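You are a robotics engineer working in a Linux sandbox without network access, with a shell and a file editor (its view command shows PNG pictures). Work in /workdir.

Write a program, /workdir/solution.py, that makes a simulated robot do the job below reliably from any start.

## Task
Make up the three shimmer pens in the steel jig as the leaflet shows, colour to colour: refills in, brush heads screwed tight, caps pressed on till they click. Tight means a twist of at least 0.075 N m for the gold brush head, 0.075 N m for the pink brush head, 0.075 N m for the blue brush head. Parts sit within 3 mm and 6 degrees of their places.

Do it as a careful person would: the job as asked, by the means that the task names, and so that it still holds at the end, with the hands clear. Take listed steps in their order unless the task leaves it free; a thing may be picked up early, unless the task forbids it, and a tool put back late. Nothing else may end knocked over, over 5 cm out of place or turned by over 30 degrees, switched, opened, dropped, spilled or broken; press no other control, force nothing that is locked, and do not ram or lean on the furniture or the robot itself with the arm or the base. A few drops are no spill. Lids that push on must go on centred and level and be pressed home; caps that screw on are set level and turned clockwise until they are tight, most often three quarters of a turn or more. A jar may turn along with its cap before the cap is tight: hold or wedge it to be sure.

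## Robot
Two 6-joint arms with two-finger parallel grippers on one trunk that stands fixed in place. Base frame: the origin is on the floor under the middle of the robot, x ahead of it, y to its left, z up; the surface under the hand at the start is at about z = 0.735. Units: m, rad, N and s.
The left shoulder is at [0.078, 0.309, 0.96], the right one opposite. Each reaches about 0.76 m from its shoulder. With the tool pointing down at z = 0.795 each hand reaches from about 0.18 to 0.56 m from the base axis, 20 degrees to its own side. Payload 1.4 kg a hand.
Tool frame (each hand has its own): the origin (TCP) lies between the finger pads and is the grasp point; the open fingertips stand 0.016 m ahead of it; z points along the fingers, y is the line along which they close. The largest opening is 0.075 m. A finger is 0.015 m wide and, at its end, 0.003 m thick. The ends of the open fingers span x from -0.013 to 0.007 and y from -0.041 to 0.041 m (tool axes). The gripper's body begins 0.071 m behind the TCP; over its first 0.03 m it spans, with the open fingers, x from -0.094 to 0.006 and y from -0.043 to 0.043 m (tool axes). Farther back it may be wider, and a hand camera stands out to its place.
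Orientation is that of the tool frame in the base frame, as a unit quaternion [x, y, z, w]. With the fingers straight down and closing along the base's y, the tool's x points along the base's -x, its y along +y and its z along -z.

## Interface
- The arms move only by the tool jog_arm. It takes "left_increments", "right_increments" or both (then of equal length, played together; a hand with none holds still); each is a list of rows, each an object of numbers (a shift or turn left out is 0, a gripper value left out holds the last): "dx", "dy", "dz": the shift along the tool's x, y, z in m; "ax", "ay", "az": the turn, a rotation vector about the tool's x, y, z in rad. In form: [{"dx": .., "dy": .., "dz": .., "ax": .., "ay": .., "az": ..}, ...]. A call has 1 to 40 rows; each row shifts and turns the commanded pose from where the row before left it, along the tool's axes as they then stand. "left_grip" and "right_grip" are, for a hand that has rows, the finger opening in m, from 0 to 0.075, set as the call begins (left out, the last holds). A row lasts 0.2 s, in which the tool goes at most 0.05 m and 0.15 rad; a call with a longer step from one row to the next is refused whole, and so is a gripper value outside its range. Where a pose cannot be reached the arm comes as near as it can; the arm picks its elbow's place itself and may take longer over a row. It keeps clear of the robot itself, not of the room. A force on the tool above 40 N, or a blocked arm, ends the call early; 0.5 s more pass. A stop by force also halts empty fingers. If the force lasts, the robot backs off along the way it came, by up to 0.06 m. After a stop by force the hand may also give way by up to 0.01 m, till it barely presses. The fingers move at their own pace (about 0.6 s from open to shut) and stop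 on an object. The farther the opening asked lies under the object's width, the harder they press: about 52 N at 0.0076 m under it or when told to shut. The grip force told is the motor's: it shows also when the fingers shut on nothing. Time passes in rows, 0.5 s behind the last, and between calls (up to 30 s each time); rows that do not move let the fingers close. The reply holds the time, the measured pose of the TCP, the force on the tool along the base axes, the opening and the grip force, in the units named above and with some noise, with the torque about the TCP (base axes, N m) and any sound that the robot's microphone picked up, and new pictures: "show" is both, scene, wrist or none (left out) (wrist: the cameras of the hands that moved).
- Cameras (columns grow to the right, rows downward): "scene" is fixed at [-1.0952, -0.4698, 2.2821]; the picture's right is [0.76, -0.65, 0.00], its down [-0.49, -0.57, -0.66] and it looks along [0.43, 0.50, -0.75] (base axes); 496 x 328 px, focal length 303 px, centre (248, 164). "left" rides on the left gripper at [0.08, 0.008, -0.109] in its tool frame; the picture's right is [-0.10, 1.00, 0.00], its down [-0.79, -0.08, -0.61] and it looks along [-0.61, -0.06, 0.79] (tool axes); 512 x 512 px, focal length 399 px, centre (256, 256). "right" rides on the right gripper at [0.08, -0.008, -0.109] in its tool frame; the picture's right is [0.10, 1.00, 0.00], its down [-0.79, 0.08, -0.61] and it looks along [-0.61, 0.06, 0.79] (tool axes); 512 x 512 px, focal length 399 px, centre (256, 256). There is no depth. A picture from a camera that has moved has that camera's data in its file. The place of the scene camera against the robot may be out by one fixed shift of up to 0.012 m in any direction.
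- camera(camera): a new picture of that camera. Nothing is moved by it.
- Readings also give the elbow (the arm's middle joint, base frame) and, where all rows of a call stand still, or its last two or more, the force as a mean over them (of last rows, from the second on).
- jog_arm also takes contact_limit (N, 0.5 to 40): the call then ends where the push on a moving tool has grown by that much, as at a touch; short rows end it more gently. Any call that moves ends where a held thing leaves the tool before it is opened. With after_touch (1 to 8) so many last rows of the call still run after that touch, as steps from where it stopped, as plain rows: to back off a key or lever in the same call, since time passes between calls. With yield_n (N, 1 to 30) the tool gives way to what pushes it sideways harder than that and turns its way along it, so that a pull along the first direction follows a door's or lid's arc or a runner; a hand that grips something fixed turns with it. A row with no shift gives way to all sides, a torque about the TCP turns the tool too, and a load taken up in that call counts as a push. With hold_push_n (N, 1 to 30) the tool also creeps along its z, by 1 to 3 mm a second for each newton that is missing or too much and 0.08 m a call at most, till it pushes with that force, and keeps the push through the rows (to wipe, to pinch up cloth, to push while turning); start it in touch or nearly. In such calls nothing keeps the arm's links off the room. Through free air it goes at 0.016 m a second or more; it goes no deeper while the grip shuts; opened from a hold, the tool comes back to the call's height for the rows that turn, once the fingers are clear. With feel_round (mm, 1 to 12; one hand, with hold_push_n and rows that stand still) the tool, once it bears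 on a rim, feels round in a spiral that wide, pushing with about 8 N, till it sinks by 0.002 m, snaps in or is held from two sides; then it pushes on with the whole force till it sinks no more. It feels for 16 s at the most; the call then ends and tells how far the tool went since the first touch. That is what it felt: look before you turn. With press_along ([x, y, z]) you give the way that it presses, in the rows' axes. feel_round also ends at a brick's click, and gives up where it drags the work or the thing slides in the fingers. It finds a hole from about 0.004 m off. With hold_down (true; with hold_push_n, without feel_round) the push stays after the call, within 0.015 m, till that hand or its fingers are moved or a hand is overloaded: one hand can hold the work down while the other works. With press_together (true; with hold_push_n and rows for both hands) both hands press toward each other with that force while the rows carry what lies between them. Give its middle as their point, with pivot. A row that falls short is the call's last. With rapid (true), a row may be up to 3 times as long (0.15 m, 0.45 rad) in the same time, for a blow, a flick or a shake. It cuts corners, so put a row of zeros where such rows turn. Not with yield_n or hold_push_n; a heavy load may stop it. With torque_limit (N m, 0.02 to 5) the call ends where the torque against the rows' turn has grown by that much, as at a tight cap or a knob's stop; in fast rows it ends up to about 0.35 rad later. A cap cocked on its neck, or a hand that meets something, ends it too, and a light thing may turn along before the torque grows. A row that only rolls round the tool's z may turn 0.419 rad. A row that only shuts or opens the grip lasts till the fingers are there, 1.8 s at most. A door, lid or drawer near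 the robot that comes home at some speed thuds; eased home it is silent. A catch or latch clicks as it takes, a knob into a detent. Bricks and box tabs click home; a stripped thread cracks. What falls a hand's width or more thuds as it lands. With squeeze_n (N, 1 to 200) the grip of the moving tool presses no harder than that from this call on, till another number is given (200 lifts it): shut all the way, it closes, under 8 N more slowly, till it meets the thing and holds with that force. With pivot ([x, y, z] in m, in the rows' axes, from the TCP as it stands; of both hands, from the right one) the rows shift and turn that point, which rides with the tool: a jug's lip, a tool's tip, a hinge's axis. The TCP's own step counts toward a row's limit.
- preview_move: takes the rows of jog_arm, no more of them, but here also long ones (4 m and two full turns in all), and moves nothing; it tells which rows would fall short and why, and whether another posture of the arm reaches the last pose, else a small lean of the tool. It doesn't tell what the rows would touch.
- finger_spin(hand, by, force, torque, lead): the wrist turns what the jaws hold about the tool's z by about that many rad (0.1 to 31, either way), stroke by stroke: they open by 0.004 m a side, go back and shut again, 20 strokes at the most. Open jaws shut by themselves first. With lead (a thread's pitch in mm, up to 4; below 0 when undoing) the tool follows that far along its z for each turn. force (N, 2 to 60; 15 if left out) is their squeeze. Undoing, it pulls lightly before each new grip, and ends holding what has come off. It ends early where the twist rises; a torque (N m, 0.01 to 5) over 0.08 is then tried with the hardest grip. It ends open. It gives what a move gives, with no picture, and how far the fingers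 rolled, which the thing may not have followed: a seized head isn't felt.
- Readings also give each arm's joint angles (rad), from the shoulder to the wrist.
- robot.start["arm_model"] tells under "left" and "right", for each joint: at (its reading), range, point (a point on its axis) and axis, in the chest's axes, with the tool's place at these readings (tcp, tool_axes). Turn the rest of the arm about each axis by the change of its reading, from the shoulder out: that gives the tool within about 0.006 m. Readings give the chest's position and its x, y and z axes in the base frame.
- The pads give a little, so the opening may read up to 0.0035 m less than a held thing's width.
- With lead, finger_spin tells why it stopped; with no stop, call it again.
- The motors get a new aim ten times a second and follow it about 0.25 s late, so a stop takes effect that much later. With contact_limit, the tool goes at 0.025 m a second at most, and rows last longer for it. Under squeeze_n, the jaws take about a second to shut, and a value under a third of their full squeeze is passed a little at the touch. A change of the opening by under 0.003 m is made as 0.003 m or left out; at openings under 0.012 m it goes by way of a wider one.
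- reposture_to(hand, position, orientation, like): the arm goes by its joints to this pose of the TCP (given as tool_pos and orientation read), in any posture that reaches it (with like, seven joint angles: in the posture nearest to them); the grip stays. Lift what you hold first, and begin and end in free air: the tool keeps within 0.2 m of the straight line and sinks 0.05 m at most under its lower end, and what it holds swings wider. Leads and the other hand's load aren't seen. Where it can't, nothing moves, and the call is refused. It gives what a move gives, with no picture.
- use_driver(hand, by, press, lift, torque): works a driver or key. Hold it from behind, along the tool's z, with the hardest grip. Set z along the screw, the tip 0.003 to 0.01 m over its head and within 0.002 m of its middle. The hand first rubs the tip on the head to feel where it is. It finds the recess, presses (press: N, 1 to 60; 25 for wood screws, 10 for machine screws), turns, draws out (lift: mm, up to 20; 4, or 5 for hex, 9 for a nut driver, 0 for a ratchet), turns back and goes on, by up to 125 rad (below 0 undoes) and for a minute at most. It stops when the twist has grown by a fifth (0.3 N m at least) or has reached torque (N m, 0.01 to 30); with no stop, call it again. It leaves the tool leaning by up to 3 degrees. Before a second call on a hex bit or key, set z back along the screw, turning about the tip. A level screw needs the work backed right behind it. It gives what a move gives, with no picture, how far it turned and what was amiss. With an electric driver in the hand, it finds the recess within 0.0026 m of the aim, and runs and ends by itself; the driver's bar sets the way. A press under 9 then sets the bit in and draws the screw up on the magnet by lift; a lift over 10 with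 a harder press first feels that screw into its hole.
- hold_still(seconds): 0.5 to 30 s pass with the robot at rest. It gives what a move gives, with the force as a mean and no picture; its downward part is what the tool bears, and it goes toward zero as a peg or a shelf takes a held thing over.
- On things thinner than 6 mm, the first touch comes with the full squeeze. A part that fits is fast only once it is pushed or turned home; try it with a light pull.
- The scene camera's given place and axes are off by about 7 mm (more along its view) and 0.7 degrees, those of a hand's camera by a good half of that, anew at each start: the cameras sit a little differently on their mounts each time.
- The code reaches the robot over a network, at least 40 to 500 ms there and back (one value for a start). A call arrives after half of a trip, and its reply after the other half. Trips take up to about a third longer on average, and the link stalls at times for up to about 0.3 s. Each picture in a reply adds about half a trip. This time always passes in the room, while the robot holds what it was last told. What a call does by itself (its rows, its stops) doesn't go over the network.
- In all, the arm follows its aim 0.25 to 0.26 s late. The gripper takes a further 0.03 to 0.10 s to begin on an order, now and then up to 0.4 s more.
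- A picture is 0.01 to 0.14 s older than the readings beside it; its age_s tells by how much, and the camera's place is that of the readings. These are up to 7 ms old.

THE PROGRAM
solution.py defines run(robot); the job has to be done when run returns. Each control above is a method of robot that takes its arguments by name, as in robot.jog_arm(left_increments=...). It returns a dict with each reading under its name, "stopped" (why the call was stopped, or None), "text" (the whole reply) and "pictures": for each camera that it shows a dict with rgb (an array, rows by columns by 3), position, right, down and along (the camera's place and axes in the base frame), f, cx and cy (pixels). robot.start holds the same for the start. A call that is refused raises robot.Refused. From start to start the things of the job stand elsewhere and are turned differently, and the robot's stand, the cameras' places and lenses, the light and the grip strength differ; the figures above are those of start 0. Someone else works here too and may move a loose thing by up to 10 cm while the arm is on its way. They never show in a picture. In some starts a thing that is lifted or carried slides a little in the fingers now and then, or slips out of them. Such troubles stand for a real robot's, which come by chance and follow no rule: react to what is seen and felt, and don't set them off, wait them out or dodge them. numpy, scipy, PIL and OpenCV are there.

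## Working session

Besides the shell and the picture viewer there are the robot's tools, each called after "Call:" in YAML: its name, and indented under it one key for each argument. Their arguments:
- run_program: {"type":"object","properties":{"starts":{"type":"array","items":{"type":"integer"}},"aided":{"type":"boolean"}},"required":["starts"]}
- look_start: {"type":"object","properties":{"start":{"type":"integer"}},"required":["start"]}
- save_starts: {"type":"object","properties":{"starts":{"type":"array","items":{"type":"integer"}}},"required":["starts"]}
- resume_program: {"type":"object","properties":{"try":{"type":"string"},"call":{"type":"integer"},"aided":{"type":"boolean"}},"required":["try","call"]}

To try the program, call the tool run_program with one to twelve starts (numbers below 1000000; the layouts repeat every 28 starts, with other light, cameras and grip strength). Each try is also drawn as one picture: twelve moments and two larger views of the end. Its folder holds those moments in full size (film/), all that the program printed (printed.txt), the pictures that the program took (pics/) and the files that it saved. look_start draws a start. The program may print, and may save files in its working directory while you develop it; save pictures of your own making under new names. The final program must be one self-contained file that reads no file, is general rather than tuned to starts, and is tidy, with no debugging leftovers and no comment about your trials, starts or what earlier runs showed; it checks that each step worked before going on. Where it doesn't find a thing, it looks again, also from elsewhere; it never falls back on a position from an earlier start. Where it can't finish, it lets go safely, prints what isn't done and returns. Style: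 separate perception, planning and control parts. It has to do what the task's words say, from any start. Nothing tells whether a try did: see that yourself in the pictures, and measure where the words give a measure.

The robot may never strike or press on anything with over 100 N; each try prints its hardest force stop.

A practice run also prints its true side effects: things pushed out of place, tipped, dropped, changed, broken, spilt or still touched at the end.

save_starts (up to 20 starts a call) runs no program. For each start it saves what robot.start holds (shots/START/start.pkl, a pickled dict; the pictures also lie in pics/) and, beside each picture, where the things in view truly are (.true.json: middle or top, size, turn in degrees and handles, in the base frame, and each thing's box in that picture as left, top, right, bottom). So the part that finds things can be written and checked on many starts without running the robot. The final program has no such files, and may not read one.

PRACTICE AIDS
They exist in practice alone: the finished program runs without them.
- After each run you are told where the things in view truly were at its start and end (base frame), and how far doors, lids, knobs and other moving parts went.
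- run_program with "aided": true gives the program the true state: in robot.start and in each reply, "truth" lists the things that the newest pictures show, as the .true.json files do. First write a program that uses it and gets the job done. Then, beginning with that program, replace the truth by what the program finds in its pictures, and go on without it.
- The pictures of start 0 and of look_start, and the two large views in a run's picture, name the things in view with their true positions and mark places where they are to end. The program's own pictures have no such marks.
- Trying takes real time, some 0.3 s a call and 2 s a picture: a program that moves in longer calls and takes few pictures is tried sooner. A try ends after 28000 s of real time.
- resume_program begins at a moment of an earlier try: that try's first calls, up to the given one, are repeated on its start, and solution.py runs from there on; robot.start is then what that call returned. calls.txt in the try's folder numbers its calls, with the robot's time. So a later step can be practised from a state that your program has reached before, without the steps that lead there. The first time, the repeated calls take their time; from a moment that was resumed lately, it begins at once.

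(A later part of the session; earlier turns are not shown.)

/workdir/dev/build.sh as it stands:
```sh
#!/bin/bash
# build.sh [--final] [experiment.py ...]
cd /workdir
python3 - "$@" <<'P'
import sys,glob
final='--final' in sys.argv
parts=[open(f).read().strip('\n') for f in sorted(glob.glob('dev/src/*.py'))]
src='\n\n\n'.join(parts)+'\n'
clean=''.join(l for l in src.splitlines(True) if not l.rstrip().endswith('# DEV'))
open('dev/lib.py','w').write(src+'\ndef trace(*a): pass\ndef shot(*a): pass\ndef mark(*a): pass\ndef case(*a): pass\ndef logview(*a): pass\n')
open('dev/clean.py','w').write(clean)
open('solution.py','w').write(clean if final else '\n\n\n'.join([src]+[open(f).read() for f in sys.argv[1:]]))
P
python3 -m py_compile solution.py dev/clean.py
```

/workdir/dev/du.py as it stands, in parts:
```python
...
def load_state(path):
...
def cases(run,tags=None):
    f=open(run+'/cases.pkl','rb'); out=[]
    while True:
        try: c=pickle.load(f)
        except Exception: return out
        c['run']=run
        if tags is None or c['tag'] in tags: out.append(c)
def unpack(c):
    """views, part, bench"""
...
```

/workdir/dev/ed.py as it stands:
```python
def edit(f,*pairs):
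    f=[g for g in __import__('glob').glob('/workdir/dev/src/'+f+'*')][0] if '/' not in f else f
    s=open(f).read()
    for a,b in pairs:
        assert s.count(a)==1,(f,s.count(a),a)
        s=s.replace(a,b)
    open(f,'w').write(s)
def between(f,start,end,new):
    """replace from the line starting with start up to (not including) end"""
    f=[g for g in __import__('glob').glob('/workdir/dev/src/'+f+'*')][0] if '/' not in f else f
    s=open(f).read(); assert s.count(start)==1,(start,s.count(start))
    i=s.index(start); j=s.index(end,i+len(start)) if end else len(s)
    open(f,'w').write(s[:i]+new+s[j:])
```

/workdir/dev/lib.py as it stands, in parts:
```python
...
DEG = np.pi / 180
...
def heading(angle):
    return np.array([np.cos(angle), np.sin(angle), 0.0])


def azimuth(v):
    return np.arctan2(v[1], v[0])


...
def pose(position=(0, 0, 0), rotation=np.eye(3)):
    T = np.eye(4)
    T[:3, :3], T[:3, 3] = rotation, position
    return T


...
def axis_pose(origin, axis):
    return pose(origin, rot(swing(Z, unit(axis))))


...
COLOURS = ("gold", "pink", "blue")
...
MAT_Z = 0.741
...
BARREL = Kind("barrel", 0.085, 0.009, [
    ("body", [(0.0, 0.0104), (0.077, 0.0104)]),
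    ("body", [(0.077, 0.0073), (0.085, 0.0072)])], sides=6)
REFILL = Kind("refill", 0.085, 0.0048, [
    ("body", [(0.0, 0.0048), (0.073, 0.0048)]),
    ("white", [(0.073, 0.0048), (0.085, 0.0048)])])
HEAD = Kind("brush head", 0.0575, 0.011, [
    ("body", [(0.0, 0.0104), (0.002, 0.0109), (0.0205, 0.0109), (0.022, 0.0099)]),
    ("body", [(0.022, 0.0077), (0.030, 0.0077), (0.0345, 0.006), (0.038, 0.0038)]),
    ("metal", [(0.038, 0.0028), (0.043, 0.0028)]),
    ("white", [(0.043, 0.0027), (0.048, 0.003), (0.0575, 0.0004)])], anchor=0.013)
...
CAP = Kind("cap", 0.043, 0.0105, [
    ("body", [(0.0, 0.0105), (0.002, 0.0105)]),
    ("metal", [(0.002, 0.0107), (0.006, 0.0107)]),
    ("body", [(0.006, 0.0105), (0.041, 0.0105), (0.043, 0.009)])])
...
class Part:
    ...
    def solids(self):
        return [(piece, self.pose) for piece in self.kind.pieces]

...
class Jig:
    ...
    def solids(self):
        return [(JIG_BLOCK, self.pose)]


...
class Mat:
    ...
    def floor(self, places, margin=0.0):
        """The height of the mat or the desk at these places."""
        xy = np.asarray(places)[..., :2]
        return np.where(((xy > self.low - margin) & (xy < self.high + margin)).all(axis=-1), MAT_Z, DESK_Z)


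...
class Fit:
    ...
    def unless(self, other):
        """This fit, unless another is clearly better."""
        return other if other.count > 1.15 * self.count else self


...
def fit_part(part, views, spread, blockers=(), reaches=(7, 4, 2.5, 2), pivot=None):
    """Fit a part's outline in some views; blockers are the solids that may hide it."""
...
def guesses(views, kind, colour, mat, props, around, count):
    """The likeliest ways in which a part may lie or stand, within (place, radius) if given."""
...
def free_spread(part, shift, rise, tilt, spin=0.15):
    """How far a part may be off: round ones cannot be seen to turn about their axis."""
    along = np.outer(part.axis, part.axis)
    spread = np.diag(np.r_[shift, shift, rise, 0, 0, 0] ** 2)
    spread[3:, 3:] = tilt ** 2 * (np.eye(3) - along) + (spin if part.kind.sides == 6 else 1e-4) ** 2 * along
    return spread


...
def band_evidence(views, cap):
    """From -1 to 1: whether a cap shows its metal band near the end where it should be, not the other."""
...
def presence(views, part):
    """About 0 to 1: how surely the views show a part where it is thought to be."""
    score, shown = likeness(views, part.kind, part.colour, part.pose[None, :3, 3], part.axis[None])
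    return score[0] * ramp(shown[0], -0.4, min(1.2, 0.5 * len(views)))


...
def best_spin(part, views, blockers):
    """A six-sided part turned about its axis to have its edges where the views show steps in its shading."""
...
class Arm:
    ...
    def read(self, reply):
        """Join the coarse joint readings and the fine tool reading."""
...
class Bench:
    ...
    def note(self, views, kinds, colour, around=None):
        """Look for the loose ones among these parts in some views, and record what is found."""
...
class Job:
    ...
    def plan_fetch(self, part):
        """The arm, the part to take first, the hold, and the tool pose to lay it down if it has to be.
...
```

```bash
cd /workdir/dev && cat > t68.py <<'EOF'
from du import *
import time
out=[]
for run in sorted(glob.glob('/workdir/runs/044_start*')+glob.glob('/workdir/runs/041_start*'))[int(sys.argv[1])::2]:
    for c in cases(run,['find']):
        views,part,b=unpack(c)
        if not views: continue
        kind=part.kind; props=b.jig.solids()+b.racks; bl=b.jig.solids()
        best={}
        for g in guesses(views,kind,part.colour,b.mat,props,(part.pose[:3,3],max(0.04,0.8*kind.length)),4):
            A=fit_part(g,views,free_spread(g,0.004,0.002,0.16,0.03),bl)
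            B=fit_part(g,views,free_spread(g,0.004,0.002,0.16,0.03),bl,(12,7,4,2.5,2))
            C0=fit_part(g,views,free_spread(g,0.004,0.0003,0.16,0.03),bl,(12,7,4,2.5,2))
            p=Part(kind,part.colour,C0.pose); C=fit_part(p,views,free_spread(p,0.002,0.002,0.08,0.03),bl)
            for n,f in (('A',A),('B',B),('C0',C0),('C',C),('AC0',A.unless(C0)),('AB',A.unless(B))):
                p=Part(kind,part.colour,f.pose)
                q=presence(views,p)*(0.5+0.5*f.support)+(0.15*(band_evidence(views,p)-0.3) if kind is CAP else 0)
                if q>best.get(n,(0,))[0]: best[n]=(q,f.support,(p.bottom-b.mat.floor(p.middle))*1e3,p.middle*1e3,p.axis)
        out.append((run[-12:],c['views'][-1]['call'],kind.name,best))
pickle.dump(out,open(f'/tmp/t68_{sys.argv[1]}.pkl','wb'))
EOF
(OMP_NUM_THREADS=1 python3 t68.py 0 & OMP_NUM_THREADS=1 python3 t68.py 1; wait); python3 - <<'EOF'
import pickle,numpy as np
np.set_printoptions(precision=2,suppress=True,linewidth=200)
o=sum([pickle.load(open(f'/tmp/t68_{i}.pkl','rb')) for i in (0,1)],[])
o=[x for x in o if len(x[3])==6 and max(v[0] for v in x[3].values())>0.5]; print(len(o))
for n in ('A','B','C0','C','AC0','AB'):
    s=np.array([x[3][n][1] for x in o]); z=np.array([x[3][n][2] for x in o]); print(n,np.percentile(s,[0,2,5,10,25,50]),(s<0.75).sum(),'z',np.percentile(z,[0,2,50,98,100]))
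for x in o:
    if min(x[3][n][1] for n in x[3])<0.72: print(x[:3],[(n,round(v[1],2),round(v[2],1)) for n,v in x[3].items()])
EOF
```

```text
266
A [0.29 0.5  0.6  0.71 0.86 0.91] 29 z [-4.2  -4.03 -0.29  0.82  5.26]
B [0.31 0.77 0.83 0.85 0.88 0.92] 5 z [-2.87 -1.53 -0.2   0.68  5.24]
C0 [0.3  0.61 0.73 0.8  0.86 0.91] 15 z [-6.32 -3.35 -0.25  1.53  5.22]
C [0.32 0.81 0.84 0.85 0.88 0.92] 3 z [-4.76 -1.71 -0.23  0.57  5.25]
AC0 [0.33 0.7  0.82 0.84 0.88 0.92] 7 z [-3.33 -1.69 -0.23  0.7   5.26]
AB [0.33 0.76 0.82 0.85 0.88 0.92] 5 z [-3.33 -1.69 -0.22  0.58  5.26]
('/041_start60', 1113, 'cap') [('A', 0.45, np.float64(-3.0)), ('B', 0.91, np.float64(0.3)), ('C0', 0.91, np.float64(0.2)), ('C', 0.92, np.float64(0.3)), ('AC0', 0.91, np.float64(0.2)), ('AB', 0.91, np.float64(0.3))]
('/041_start60', 1223, 'cap') [('A', 0.55, np.float64(-1.8)), ('B', 0.89, np.float64(0.2)), ('C0', 0.84, np.float64(-0.1)), ('C', 0.86, np.float64(-0.1)), ('AC0', 0.84, np.float64(-0.1)), ('AB', 0.89, np.float64(0.2))]
('/041_start68', 832, 'brush head') [('A', 0.57, np.float64(-2.5)), ('B', 0.72, np.float64(-1.4)), ('C0', 0.56, np.float64(-2.7)), ('C', 0.93, np.float64(-0.8)), ('AC0', 0.57, np.float64(-2.5)), ('AB', 0.72, np.float64(-1.4))]
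('/041_start71', 483, 'brush head') [('A', 0.94, np.float64(-0.9)), ('B', 0.9, np.float64(-0.9)), ('C0', 0.64, np.float64(-3.4)), ('C', 0.92, np.float64(-1.0)), ('AC0', 0.94, np.float64(-0.9)), ('AB', 0.94, np.float64(-0.9))]
('/041_start71', 698, 'brush head') [('A', 0.87, np.float64(0.0)), ('B', 0.91, np.float64(-0.2)), ('C0', 0.6, np.float64(-2.9)), ('C', 0.92, np.float64(-0.4)), ('AC0', 0.87, np.float64(0.0)), ('AB', 0.87, np.float64(0.0))]
('/041_start71', 1148, 'brush head') [('A', 0.76, np.float64(2.2)), ('B', 0.83, np.float64(0.5)), ('C0', 0.63, np.float64(-4.0)), ('C', 0.92, np.float64(-1.0)), ('AC0', 0.76, np.float64(2.2)), ('AB', 0.76, np.float64(2.2))]
('/041_start78', 713, 'brush head') [('A', 0.68, np.float64(2.8)), ('B', 0.87, np.float64(-1.0)), ('C0', 0.72, np.float64(-4.2)), ('C', 0.88, np.float64(-1.0)), ('AC0', 0.68, np.float64(2.8)), ('AB', 0.87, np.float64(-1.0))]
('/041_start78', 1377, 'cap') [('A', 0.7, np.float64(-0.4)), ('B', 0.97, np.float64(-0.1)), ('C0', 0.97, np.float64(-0.2)), ('C', 0.97, np.float64(-0.1)), ('AC0', 0.97, np.float64(-0.2)), ('AB', 0.97, np.float64(-0.1))]
('/041_start83', 1191, 'cap') [('A', 0.55, np.float64(-0.8)), ('B', 0.59, np.float64(-0.1)), ('C0', 0.72, np.float64(-0.4)), ('C', 0.91, np.float64(0.1)), ('AC0', 0.72, np.float64(-0.4)), ('AB', 0.55, np.float64(-0.8))]
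('044_start100', 831, 'brush head') [('A', 0.33, np.float64(-3.3)), ('B', 0.31, np.float64(4.9)), ('C0', 0.3, np.float64(-6.3)), ('C', 0.32, np.float64(-4.8)), ('AC0', 0.33, np.float64(-3.3)), ('AB', 0.33, np.float64(-3.3))]
('044_start100', 1070, 'cap') [('A', 0.71, np.float64(-0.6)), ('B', 0.91, np.float64(-0.6)), ('C0', 0.89, np.float64(-0.5)), ('C', 0.9, np.float64(-0.5)), ('AC0', 0.89, np.float64(-0.5)), ('AB', 0.91, np.float64(-0.6))]
('044_start100', 1292, 'cap') [('A', 0.6, np.float64(-4.0)), ('B', 0.92, np.float64(-0.1)), ('C0', 0.91, np.float64(-0.1)), ('C', 0.92, np.float64(-0.1)), ('AC0', 0.91, np.float64(-0.1)), ('AB', 0.92, np.float64(-0.1))]
('044_start100', 1300, 'cap') [('A', 0.62, np.float64(-4.1)), ('B', 0.93, np.float64(-0.1)), ('C0', 0.93, np.float64(-0.1)), ('C', 0.93, np.float64(-0.1)), ('AC0', 0.93, np.float64(-0.1)), ('AB', 0.93, np.float64(-0.1))]
('044_start100', 1308, 'cap') [('A', 0.61, np.float64(-4.1)), ('B', 0.91, np.float64(-0.1)), ('C0', 0.92, np.float64(-0.1)), ('C', 0.93, np.float64(-0.1)), ('AC0', 0.92, np.float64(-0.1)), ('AB', 0.91, np.float64(-0.1))]
('044_start100', 1316, 'cap') [('A', 0.61, np.float64(-4.1)), ('B', 0.94, np.float64(-0.0)), ('C0', 0.94, np.float64(-0.1)), ('C', 0.94, np.float64(-0.0)), ('AC0', 0.94, np.float64(-0.1)), ('AB', 0.94, np.float64(-0.0))]
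('044_start100', 1324, 'cap') [('A', 0.6, np.float64(-2.9)), ('B', 0.93, np.float64(-0.1)), ('C0', 0.91, np.float64(-0.2)), ('C', 0.93, np.float64(-0.1)), ('AC0', 0.91, np.float64(-0.2)), ('AB', 0.93, np.float64(-0.1))]
('044_start100', 1332, 'cap') [('A', 0.6, np.float64(-4.0)), ('B', 0.94, np.float64(-0.1)), ('C0', 0.94, np.float64(-0.1)), ('C', 0.94, np.float64(-0.1)), ('AC0', 0.94, np.float64(-0.1)), ('AB', 0.94, np.float64(-0.1))]
('044_start100', 1340, 'cap') [('A', 0.64, np.float64(-4.2)), ('B', 0.93, np.float64(-0.1)), ('C0', 0.92, np.float64(-0.2)), ('C', 0.93, np.float64(-0.1)), ('AC0', 0.92, np.float64(-0.2)), ('AB', 0.93, np.float64(-0.1))]
('044_start100', 1348, 'cap') [('A', 0.6, np.float64(-4.2)), ('B', 0.93, np.float64(-0.1)), ('C0', 0.92, np.float64(-0.1)), ('C', 0.93, np.float64(-0.1)), ('AC0', 0.92, np.float64(-0.1)), ('AB', 0.93, np.float64(-0.1))]
('044_start100', 1356, 'cap') [('A', 0.69, np.float64(-3.0)), ('B', 0.91, np.float64(-0.1)), ('C0', 0.91, np.float64(-0.1)), ('C', 0.91, np.float64(-0.1)), ('AC0', 0.91, np.float64(-0.1)), ('AB', 0.91, np.float64(-0.1))]
('044_start100', 1364, 'cap') [('A', 0.62, np.float64(-3.0)), ('B', 0.92, np.float64(-0.1)), ('C0', 0.91, np.float64(-0.1)), ('C', 0.91, np.float64(-0.1)), ('AC0', 0.91, np.float64(-0.1)), ('AB', 0.92, np.float64(-0.1))]
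('044_start102', 415, 'brush head') [('A', 0.62, np.float64(-1.7)), ('B', 0.61, np.float64(0.7)), ('C0', 0.6, np.float64(-2.6)), ('C', 0.61, np.float64(-1.7)), ('AC0', 0.62, np.float64(-1.7)), ('AB', 0.62, np.float64(-1.7))]
('044_start104', 1132, 'cap') [('A', 0.67, np.float64(-0.8)), ('B', 0.83, np.float64(-2.6)), ('C0', 0.83, np.float64(-2.2)), ('C', 0.83, np.float64(-2.7)), ('AC0', 0.83, np.float64(-2.2)), ('AB', 0.83, np.float64(-2.6))]
('044_start104', 1249, 'cap') [('A', 0.56, np.float64(0.4)), ('B', 0.76, np.float64(-2.9)), ('C0', 0.9, np.float64(-0.2)), ('C', 0.88, np.float64(-0.4)), ('AC0', 0.9, np.float64(-0.2)), ('AB', 0.76, np.float64(-2.9))]
('044_start106', 735, 'brush head') [('A', 0.41, np.float64(-2.2)), ('B', 0.47, np.float64(-2.3)), ('C0', 0.45, np.float64(-3.3)), ('C', 0.46, np.float64(-2.3)), ('AC0', 0.41, np.float64(-2.2)), ('AB', 0.47, np.float64(-2.3))]
('/041_start69', 1052, 'cap') [('A', 0.48, np.float64(0.9)), ('B', 0.95, np.float64(-0.4)), ('C0', 0.95, np.float64(-0.4)), ('C', 0.95, np.float64(-0.4)), ('AC0', 0.95, np.float64(-0.4)), ('AB', 0.95, np.float64(-0.4))]
('/041_start73', 1221, 'cap') [('A', 0.43, np.float64(-1.0)), ('B', 0.97, np.float64(0.4)), ('C0', 0.92, np.float64(0.0)), ('C', 0.96, np.float64(0.4)), ('AC0', 0.92, np.float64(0.0)), ('AB', 0.97, np.float64(0.4))]
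('/041_start75', 1208, 'cap') [('A', 0.58, np.float64(0.1)), ('B', 0.98, np.float64(0.1)), ('C0', 0.98, np.float64(0.1)), ('C', 0.98, np.float64(0.1)), ('AC0', 0.98, np.float64(0.1)), ('AB', 0.98, np.float64(0.1))]
('/041_start86', 905, 'brush head') [('A', 0.69, np.float64(-1.0)), ('B', 0.93, np.float64(0.0)), ('C0', 0.65, np.float64(-2.2)), ('C', 0.82, np.float64(-0.2)), ('AC0', 0.69, np.float64(-1.0)), ('AB', 0.93, np.float64(0.0))]
('044_start101', 1346, 'cap') [('A', 0.29, np.float64(0.7)), ('B', 0.95, np.float64(0.4)), ('C0', 0.88, np.float64(0.1)), ('C', 0.95, np.float64(0.5)), ('AC0', 0.88, np.float64(0.1)), ('AB', 0.95, np.float64(0.4))]
('044_start103', 650, 'brush head') [('A', 0.96, np.float64(-0.7)), ('B', 0.92, np.float64(-0.9)), ('C0', 0.58, np.float64(-3.4)), ('C', 0.93, np.float64(-0.9)), ('AC0', 0.96, np.float64(-0.7)), ('AB', 0.96, np.float64(-0.7))]
('044_start105', 1116, 'cap') [('A', 0.56, np.float64(-0.2)), ('B', 0.96, np.float64(-0.3)), ('C0', 0.95, np.float64(-0.3)), ('C', 0.95, np.float64(-0.3)), ('AC0', 0.95, np.float64(-0.3)), ('AB', 0.96, np.float64(-0.3))]
('044_start107', 371, 'brush head') [('A', 0.96, np.float64(-1.3)), ('B', 0.94, np.float64(-1.0)), ('C0', 0.63, np.float64(-3.0)), ('C', 0.95, np.float64(-1.0)), ('AC0', 0.96, np.float64(-1.3)), ('AB', 0.96, np.float64(-1.3))]
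```

```bash
cd /workdir/dev && cp lib.py lib_old.py && grep -n "12, 7, 4" src/*.py && cat > /tmp/ed1.py <<'EOF'
from ed import edit
edit('04',
("""        for shift in (0.004, 0.001)[:1 + (kind is BARREL)]:
            part = best_spin(part, useful, blockers)
            fit = fit_part(part, useful, free_spread(part, shift, 0.002, 40 * shift, 0.03), blockers)
""","""        for shift, rise, reaches in ((0.004, 0.0003, FROM_AFAR), (0.002, 0.002, FROM_NEAR)):
            part = best_spin(part, useful, blockers)
            fit = fit_part(part, useful, free_spread(part, shift, rise, 40 * shift, 0.03), blockers, reaches)
"""),
("def fit_part(part, views, spread, blockers=(), reaches=(7, 4, 2.5, 2), pivot=None):","def fit_part(part, views, spread, blockers=(), reaches=FROM_NEAR, pivot=None):"),
("""# ---- fitting outlines to edges ----
""","""# ---- fitting outlines to edges ----

# How many pixels to each side an edge is sought, round by round.
FROM_NEAR, FROM_AFAR = (7, 4, 2.5, 2), (12, 7, 4, 2.5, 2)

"""))
import glob,re
for f in glob.glob('/workdir/dev/src/0[489]*'):
    s=open(f).read(); s2=re.sub(r', \(12, 7, 4, 2\.5, 2\)(?=[,)])',', FROM_AFAR',s); open(f,'w').write(s2)
EOF
PYTHONPATH=. python3 /tmp/ed1.py; grep -n "FROM_AFAR\|FROM_NEAR\|12, 7" src/*.py; cd .. && dev/build.sh dev/x0.py; cd dev; cat > t69.py <<'EOF'
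import sys,importlib
if sys.argv[1]=='old':
    import lib_old; sys.modules['lib']=lib_old
from du import *
import time
out={}
for run in sorted(glob.glob('/workdir/runs/044_start*')+glob.glob('/workdir/runs/041_start*')):
    c=cases(run,['survey'])[0]; views,_,b=unpack(c); b.parts={}; b.racks=[]
    halves=[[v for v in views if v.side==s] for s in ('left','right')]
    for kinds,order in (((BARREL,REFILL),halves),((HEAD,CAP),halves[::-1])):
        for colour,vs in itertools.product(COLOURS,order):
            missing=[k for k in kinds if (k,colour) not in b.parts]
            if missing: b.note(vs,missing,colour)
    for (k,colour),p in b.parts.items():
        vs=sorted(views,key=lambda v:np.linalg.norm(v.eye-p.middle))[:4]
        f=fit_part(p,vs,[1e-5]*6,b.jig.solids(),(2,))
        out[run[-12:],k.name,colour]=(p.middle-b.jig.pose[:3,3]*(1,1,0)+(0.505,0,0),p.axis,azimuth(p.pose[:3,0]),f.support,p.bottom-b.mat.floor(p.middle))
pickle.dump(out,open(f'/tmp/t69_{sys.argv[1]}.pkl','wb'))
EOF
(OMP_NUM_THREADS=1 python3 t69.py old & OMP_NUM_THREADS=1 python3 t69.py new; wait); python3 - <<'EOF'
import pickle,numpy as np
np.set_printoptions(precision=2,suppress=True,linewidth=200)
O,N=[pickle.load(open(f'/tmp/t69_{i}.pkl','rb')) for i in ('old','new')]
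print(len(O),len(N),set(O)^set(N))
for kind in ('barrel','refill','brush head','cap'):
    for n,D in (('old',O),('new',N)):
        V=[v for k,v in D.items() if k[1]==kind]
        s=np.array([v[3] for v in V]); z=np.array([v[4] for v in V])*1e3
        extra=''
        if kind in('barrel','refill'):
            x=np.array([v[0][0] for v in V])*1e3; t=np.degrees([np.arccos(min(1,v[1][2])) for v in V]); sp=(np.degrees([v[2] for v in V])+30)%60-30
            extra='x %s tilt %s'%(np.percentile(x,[0,50,100]),np.percentile(t,[50,100]))+(' spin %s'%np.percentile(abs(sp),[0,10,50,90,100]) if kind=='barrel' else '')
        print(kind,n,np.percentile(s,[0,5,25,50]),'z',np.percentile(z,[0,5,50,95,100]),extra)
for k in O:
    if k in N and (np.linalg.norm(O[k][0]-N[k][0])>0.003 or O[k][1]@N[k][1]<0.97): print(k,O[k][0]*1e3,N[k][0]*1e3,O[k][1],N[k][1],'%.2f %.2f'%(O[k][3],N[k][3]))
EOF
```

```text
src/08_bench.py:259:            return fit_part(pen, some, spread, hiding, (12, 7, 4, 2.5, 2), pen.at(height))
src/09_job.py:125:        fit = fit_part(part, views, resting_spread(part, 0.003, 0.05), bench.blockers(part), (12, 7, 4, 2.5, 2))
src/09_job.py:320:        fit = fit_part(part, views, free_spread(part, 0.0005, 0.003, 0.01), bench.blockers(part), (12, 7, 4, 2.5, 2))
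src/04_perception.py:213:FROM_NEAR, FROM_AFAR = (7, 4, 2.5, 2), (12, 7, 4, 2.5, 2)
src/04_perception.py:344:def fit_part(part, views, spread, blockers=(), reaches=FROM_NEAR, pivot=None):
src/04_perception.py:630:        for shift, rise, reaches in ((0.004, 0.0003, FROM_AFAR), (0.002, 0.002, FROM_NEAR)):
src/08_bench.py:259:            return fit_part(pen, some, spread, hiding, FROM_AFAR, pen.at(height))
src/09_job.py:125:        fit = fit_part(part, views, resting_spread(part, 0.003, 0.05), bench.blockers(part), FROM_AFAR)
src/09_job.py:320:        fit = fit_part(part, views, free_spread(part, 0.0005, 0.003, 0.01), bench.blockers(part), FROM_AFAR)
287 286 {('/041_start86', 'brush head', 'pink')}
barrel old [0.44 0.52 0.71 0.77] z [-4.84 -4.63 -3.62 -2.17 -0.77] x [468.29 470.1  470.5 ] tilt [0.17 2.57] spin [0.01 0.15 0.79 2.75 6.44]
barrel new [0.44 0.49 0.72 0.78] z [-4.95 -4.6  -3.71 -2.76 -2.07] x [468.72 470.11 470.58] tilt [0.16 2.74] spin [0.02 0.23 0.67 3.02 6.79]
refill old [0.59 0.64 0.68 0.72] z [-2.43 -2.28 -2.14 -1.98 -1.81] x [569.45 570.48 571.02] tilt [0.47 2.2 ]
refill new [0.58 0.64 0.68 0.72] z [-2.41 -2.26 -2.14 -1.98 -1.73] x [569.73 570.48 571.21] tilt [0.48 2.6 ]
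brush head old [0.   0.   0.   0.86] z [-5.77 -4.14 -0.53  0.62  3.87] 
brush head new [0.   0.   0.   0.86] z [-5.29 -3.48 -0.59  0.69  3.91] 
cap old [0.   0.81 0.89 0.94] z [-3.74 -0.82 -0.03  0.4   0.8 ] 
cap new [0.79 0.84 0.89 0.94] z [-1.11 -0.73 -0.03  0.36  0.61] 
('/041_start60', 'cap', 'gold') [ 545.2  -131.65  751.22] [ 541.5  -136.11  751.29] [-0.65 -0.76  0.01] [-0.64 -0.77 -0.02] 0.61 0.88
('/041_start74', 'barrel', 'blue') [468.44 274.62 786.73] [468.74 275.68 783.63] [0. 0. 1.] [ 0.05 -0.01  1.  ] 0.54 0.49
('/041_start86', 'cap', 'pink') [ 334.91 -127.58  756.83] [ 634.79 -163.68  751.6 ] [ 0.09 -0.14  0.99] [-0.64  0.77 -0.02] 0.00 0.84
('044_start109', 'barrel', 'blue') [468.29 274.61 786.89] [468.72 275.68 783.55] [0. 0. 1.] [ 0.05 -0.01  1.  ] 0.68 0.59
```

```bash
cd /workdir/dev && python3 - <<'EOF'
import pickle
O=pickle.load(open('/tmp/t69_old.pkl','rb')); print(O['/041_start86','brush head','pink'])
EOF
grep -m12 "options\|direct pink brush\|relay pink brush" ../runs/041_start86/trace.txt | cut -c1-250 | tail -7; grep "direct pink brush\|relay pink brush" ../runs/041_start86/trace.txt | head -2
cat > t70.py <<'EOF'
from du import *
job=load_state('/workdir/runs/044_start100/state_cap_blue.pkl'); b=job.bench
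y0=b.jig.pose[1,3]; x0=b.jig.pose[0,3]
for x in (0.62,0.65,0.67,0.69)[int(sys.argv[1])::2]:
    for dy in (-0.09,-0.12,-0.16,-0.22,-0.30):
        s=''
        for a in range(0,180,15):
            ax=heading(a*DEG); p=np.array([x-0.505+x0,y0+dy,MAT_Z+CAP.radius]); part=Part(CAP,'blue',axis_pose(p-ax*CAP.anchor,ax)); b.parts[CAP,'blue']=part
            try: job.plan_fetch(part); s+='.'
            except Trouble: s+='X'
        print(x,dy,s,flush=True)
EOF
(OMP_NUM_THREADS=1 python3 t70.py 0 > /tmp/a0 & OMP_NUM_THREADS=1 python3 t70.py 1 > /tmp/a1; wait); sort /tmp/a0 /tmp/a1
python3 - <<'EOF'
import glob,json,numpy as np
P=[]
for f in glob.glob('/workdir/shots/*/pics/*.true.json')+glob.glob('/workdir/shots/*/*.true.json'):
    d=json.load(open(f)); T=d if isinstance(d,list) else d.get('things',d)
    try:
        P+=[(f.split('/')[3],t['name'],*(t.get('middle') or t.get('centre'))) for t in T if 'cap' in t['name']]
    except Exception as e: print(f,e,str(d)[:200]); break
P=sorted(set(P),key=lambda p:-p[2]); print(len(P),P[:12])
EOF
```

```text
(array([ 0.63576416, -0.17132068,  0.75427108]), array([ 0.51929943, -0.85059652,  0.08254485]), np.float64(0.5003804997213931), 0.551219512195122, np.float64(0.0005377636833238109))
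  92  120 options blue [[(0.88, [367.0, -223.0])], [(0.61, [554.0, -321.0]), (0.59, [363.0, -236.0]), (0.47, [365.0, -232.0]), (0.46, [553.0, -321.0])]]
 466  670 options gold [[(0.8, [492.0, -302.0]), (0.38, [515.0, -286.0])], [(0.46, [497.0, -298.0]), (0.4, [504.0, -291.0])]]
 496  722 options gold [[(0.88, [416.0, -268.0]), (0.45, [408.0, -247.0])], [(0.49, [413.0, -253.0]), (0.48, [412.0, -260.0])]]
 682 1102 options pink [[(0.49, [615.0, -123.0]), (0.47, [622.0, -142.0]), (0.38, [604.0, -126.0])], [(0.88, [619.0, -134.0]), (0.42, [615.0, -125.0])]]
 690 1114 options pink [[(0.85, [325.0, -75.0]), (0.44, [319.0, -93.0]), (0.39, [314.0, -98.0])], [(0.46, [322.0, -82.0]), (0.41, [319.0, -91.0])]]
 690 1114 relay pink brush head right [324.84 -75.26 743.62] [ 0.32  0.9  -0.29] cost 0.03 lean 115 open 0.040 [ 416.   -268.    752.49]
 719 1165 options pink [[(0.88, [415.0, -263.0]), (0.39, [418.0, -285.0]), (0.36, [409.0, -281.0])], [(0.49, [412.0, -280.0]), (0.48, [416.0, -270.0])]]
 690 1114 relay pink brush head right [324.84 -75.26 743.62] [ 0.32  0.9  -0.29] cost 0.03 lean 115 open 0.040 [ 416.   -268.    752.49]
 719 1165 direct pink brush head right [ 415.16 -262.77  749.66] [ 0.21  0.94 -0.26] cost 0.00 lean 73 open 0.040 
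0.62 -0.09 ............
0.62 -0.12 ............
0.62 -0.16 ............
0.62 -0.22 ............
0.62 -0.3 ............
0.65 -0.09 ............
0.65 -0.12 ............
0.65 -0.16 ............
0.65 -0.22 ............
0.65 -0.3 ............
0.67 -0.09 XXXXXXXXXXXX
0.67 -0.12 ............
0.67 -0.16 ............
0.67 -0.22 ............
0.67 -0.3 ............
0.69 -0.09 XXXXXXXXXXXX
0.69 -0.12 XXXXXXXXXXXX
0.69 -0.16 XXXXXXXXXXXX
0.69 -0.22 ............
0.69 -0.3 ............
54 [('24', 'gold pen cap', 0.668, -0.289, 0.752), ('10', 'blue pen cap', 0.662, -0.369, 0.752), ('19', 'blue pen cap', 0.66, -0.227, 0.752), ('8', 'pink pen cap', 0.657, -0.197, 0.752), ('7', 'gold pen cap', 0.65, -0.253, 0.752), ('4', 'pink pen cap', 0.65, -0.284, 0.752), ('26', 'pink pen cap', 0.65, -0.305, 0.752), ('18', 'gold pen cap', 0.649, -0.035, 0.752), ('14', 'gold pen cap', 0.646, -0.066, 0.751), ('22', 'gold pen cap', 0.643, -0.236, 0.752), ('27', 'gold pen cap', 0.643, -0.289, 0.752), ('21', 'blue pen cap', 0.642, -0.302, 0.752)]
```

```bash
cd /workdir && cp -r dev/src dev/bak/src_045 && dev/build.sh dev/x0.py && python3 -c "import ast;ast.parse(open('solution.py').read())"
```

```text
(no output)
```

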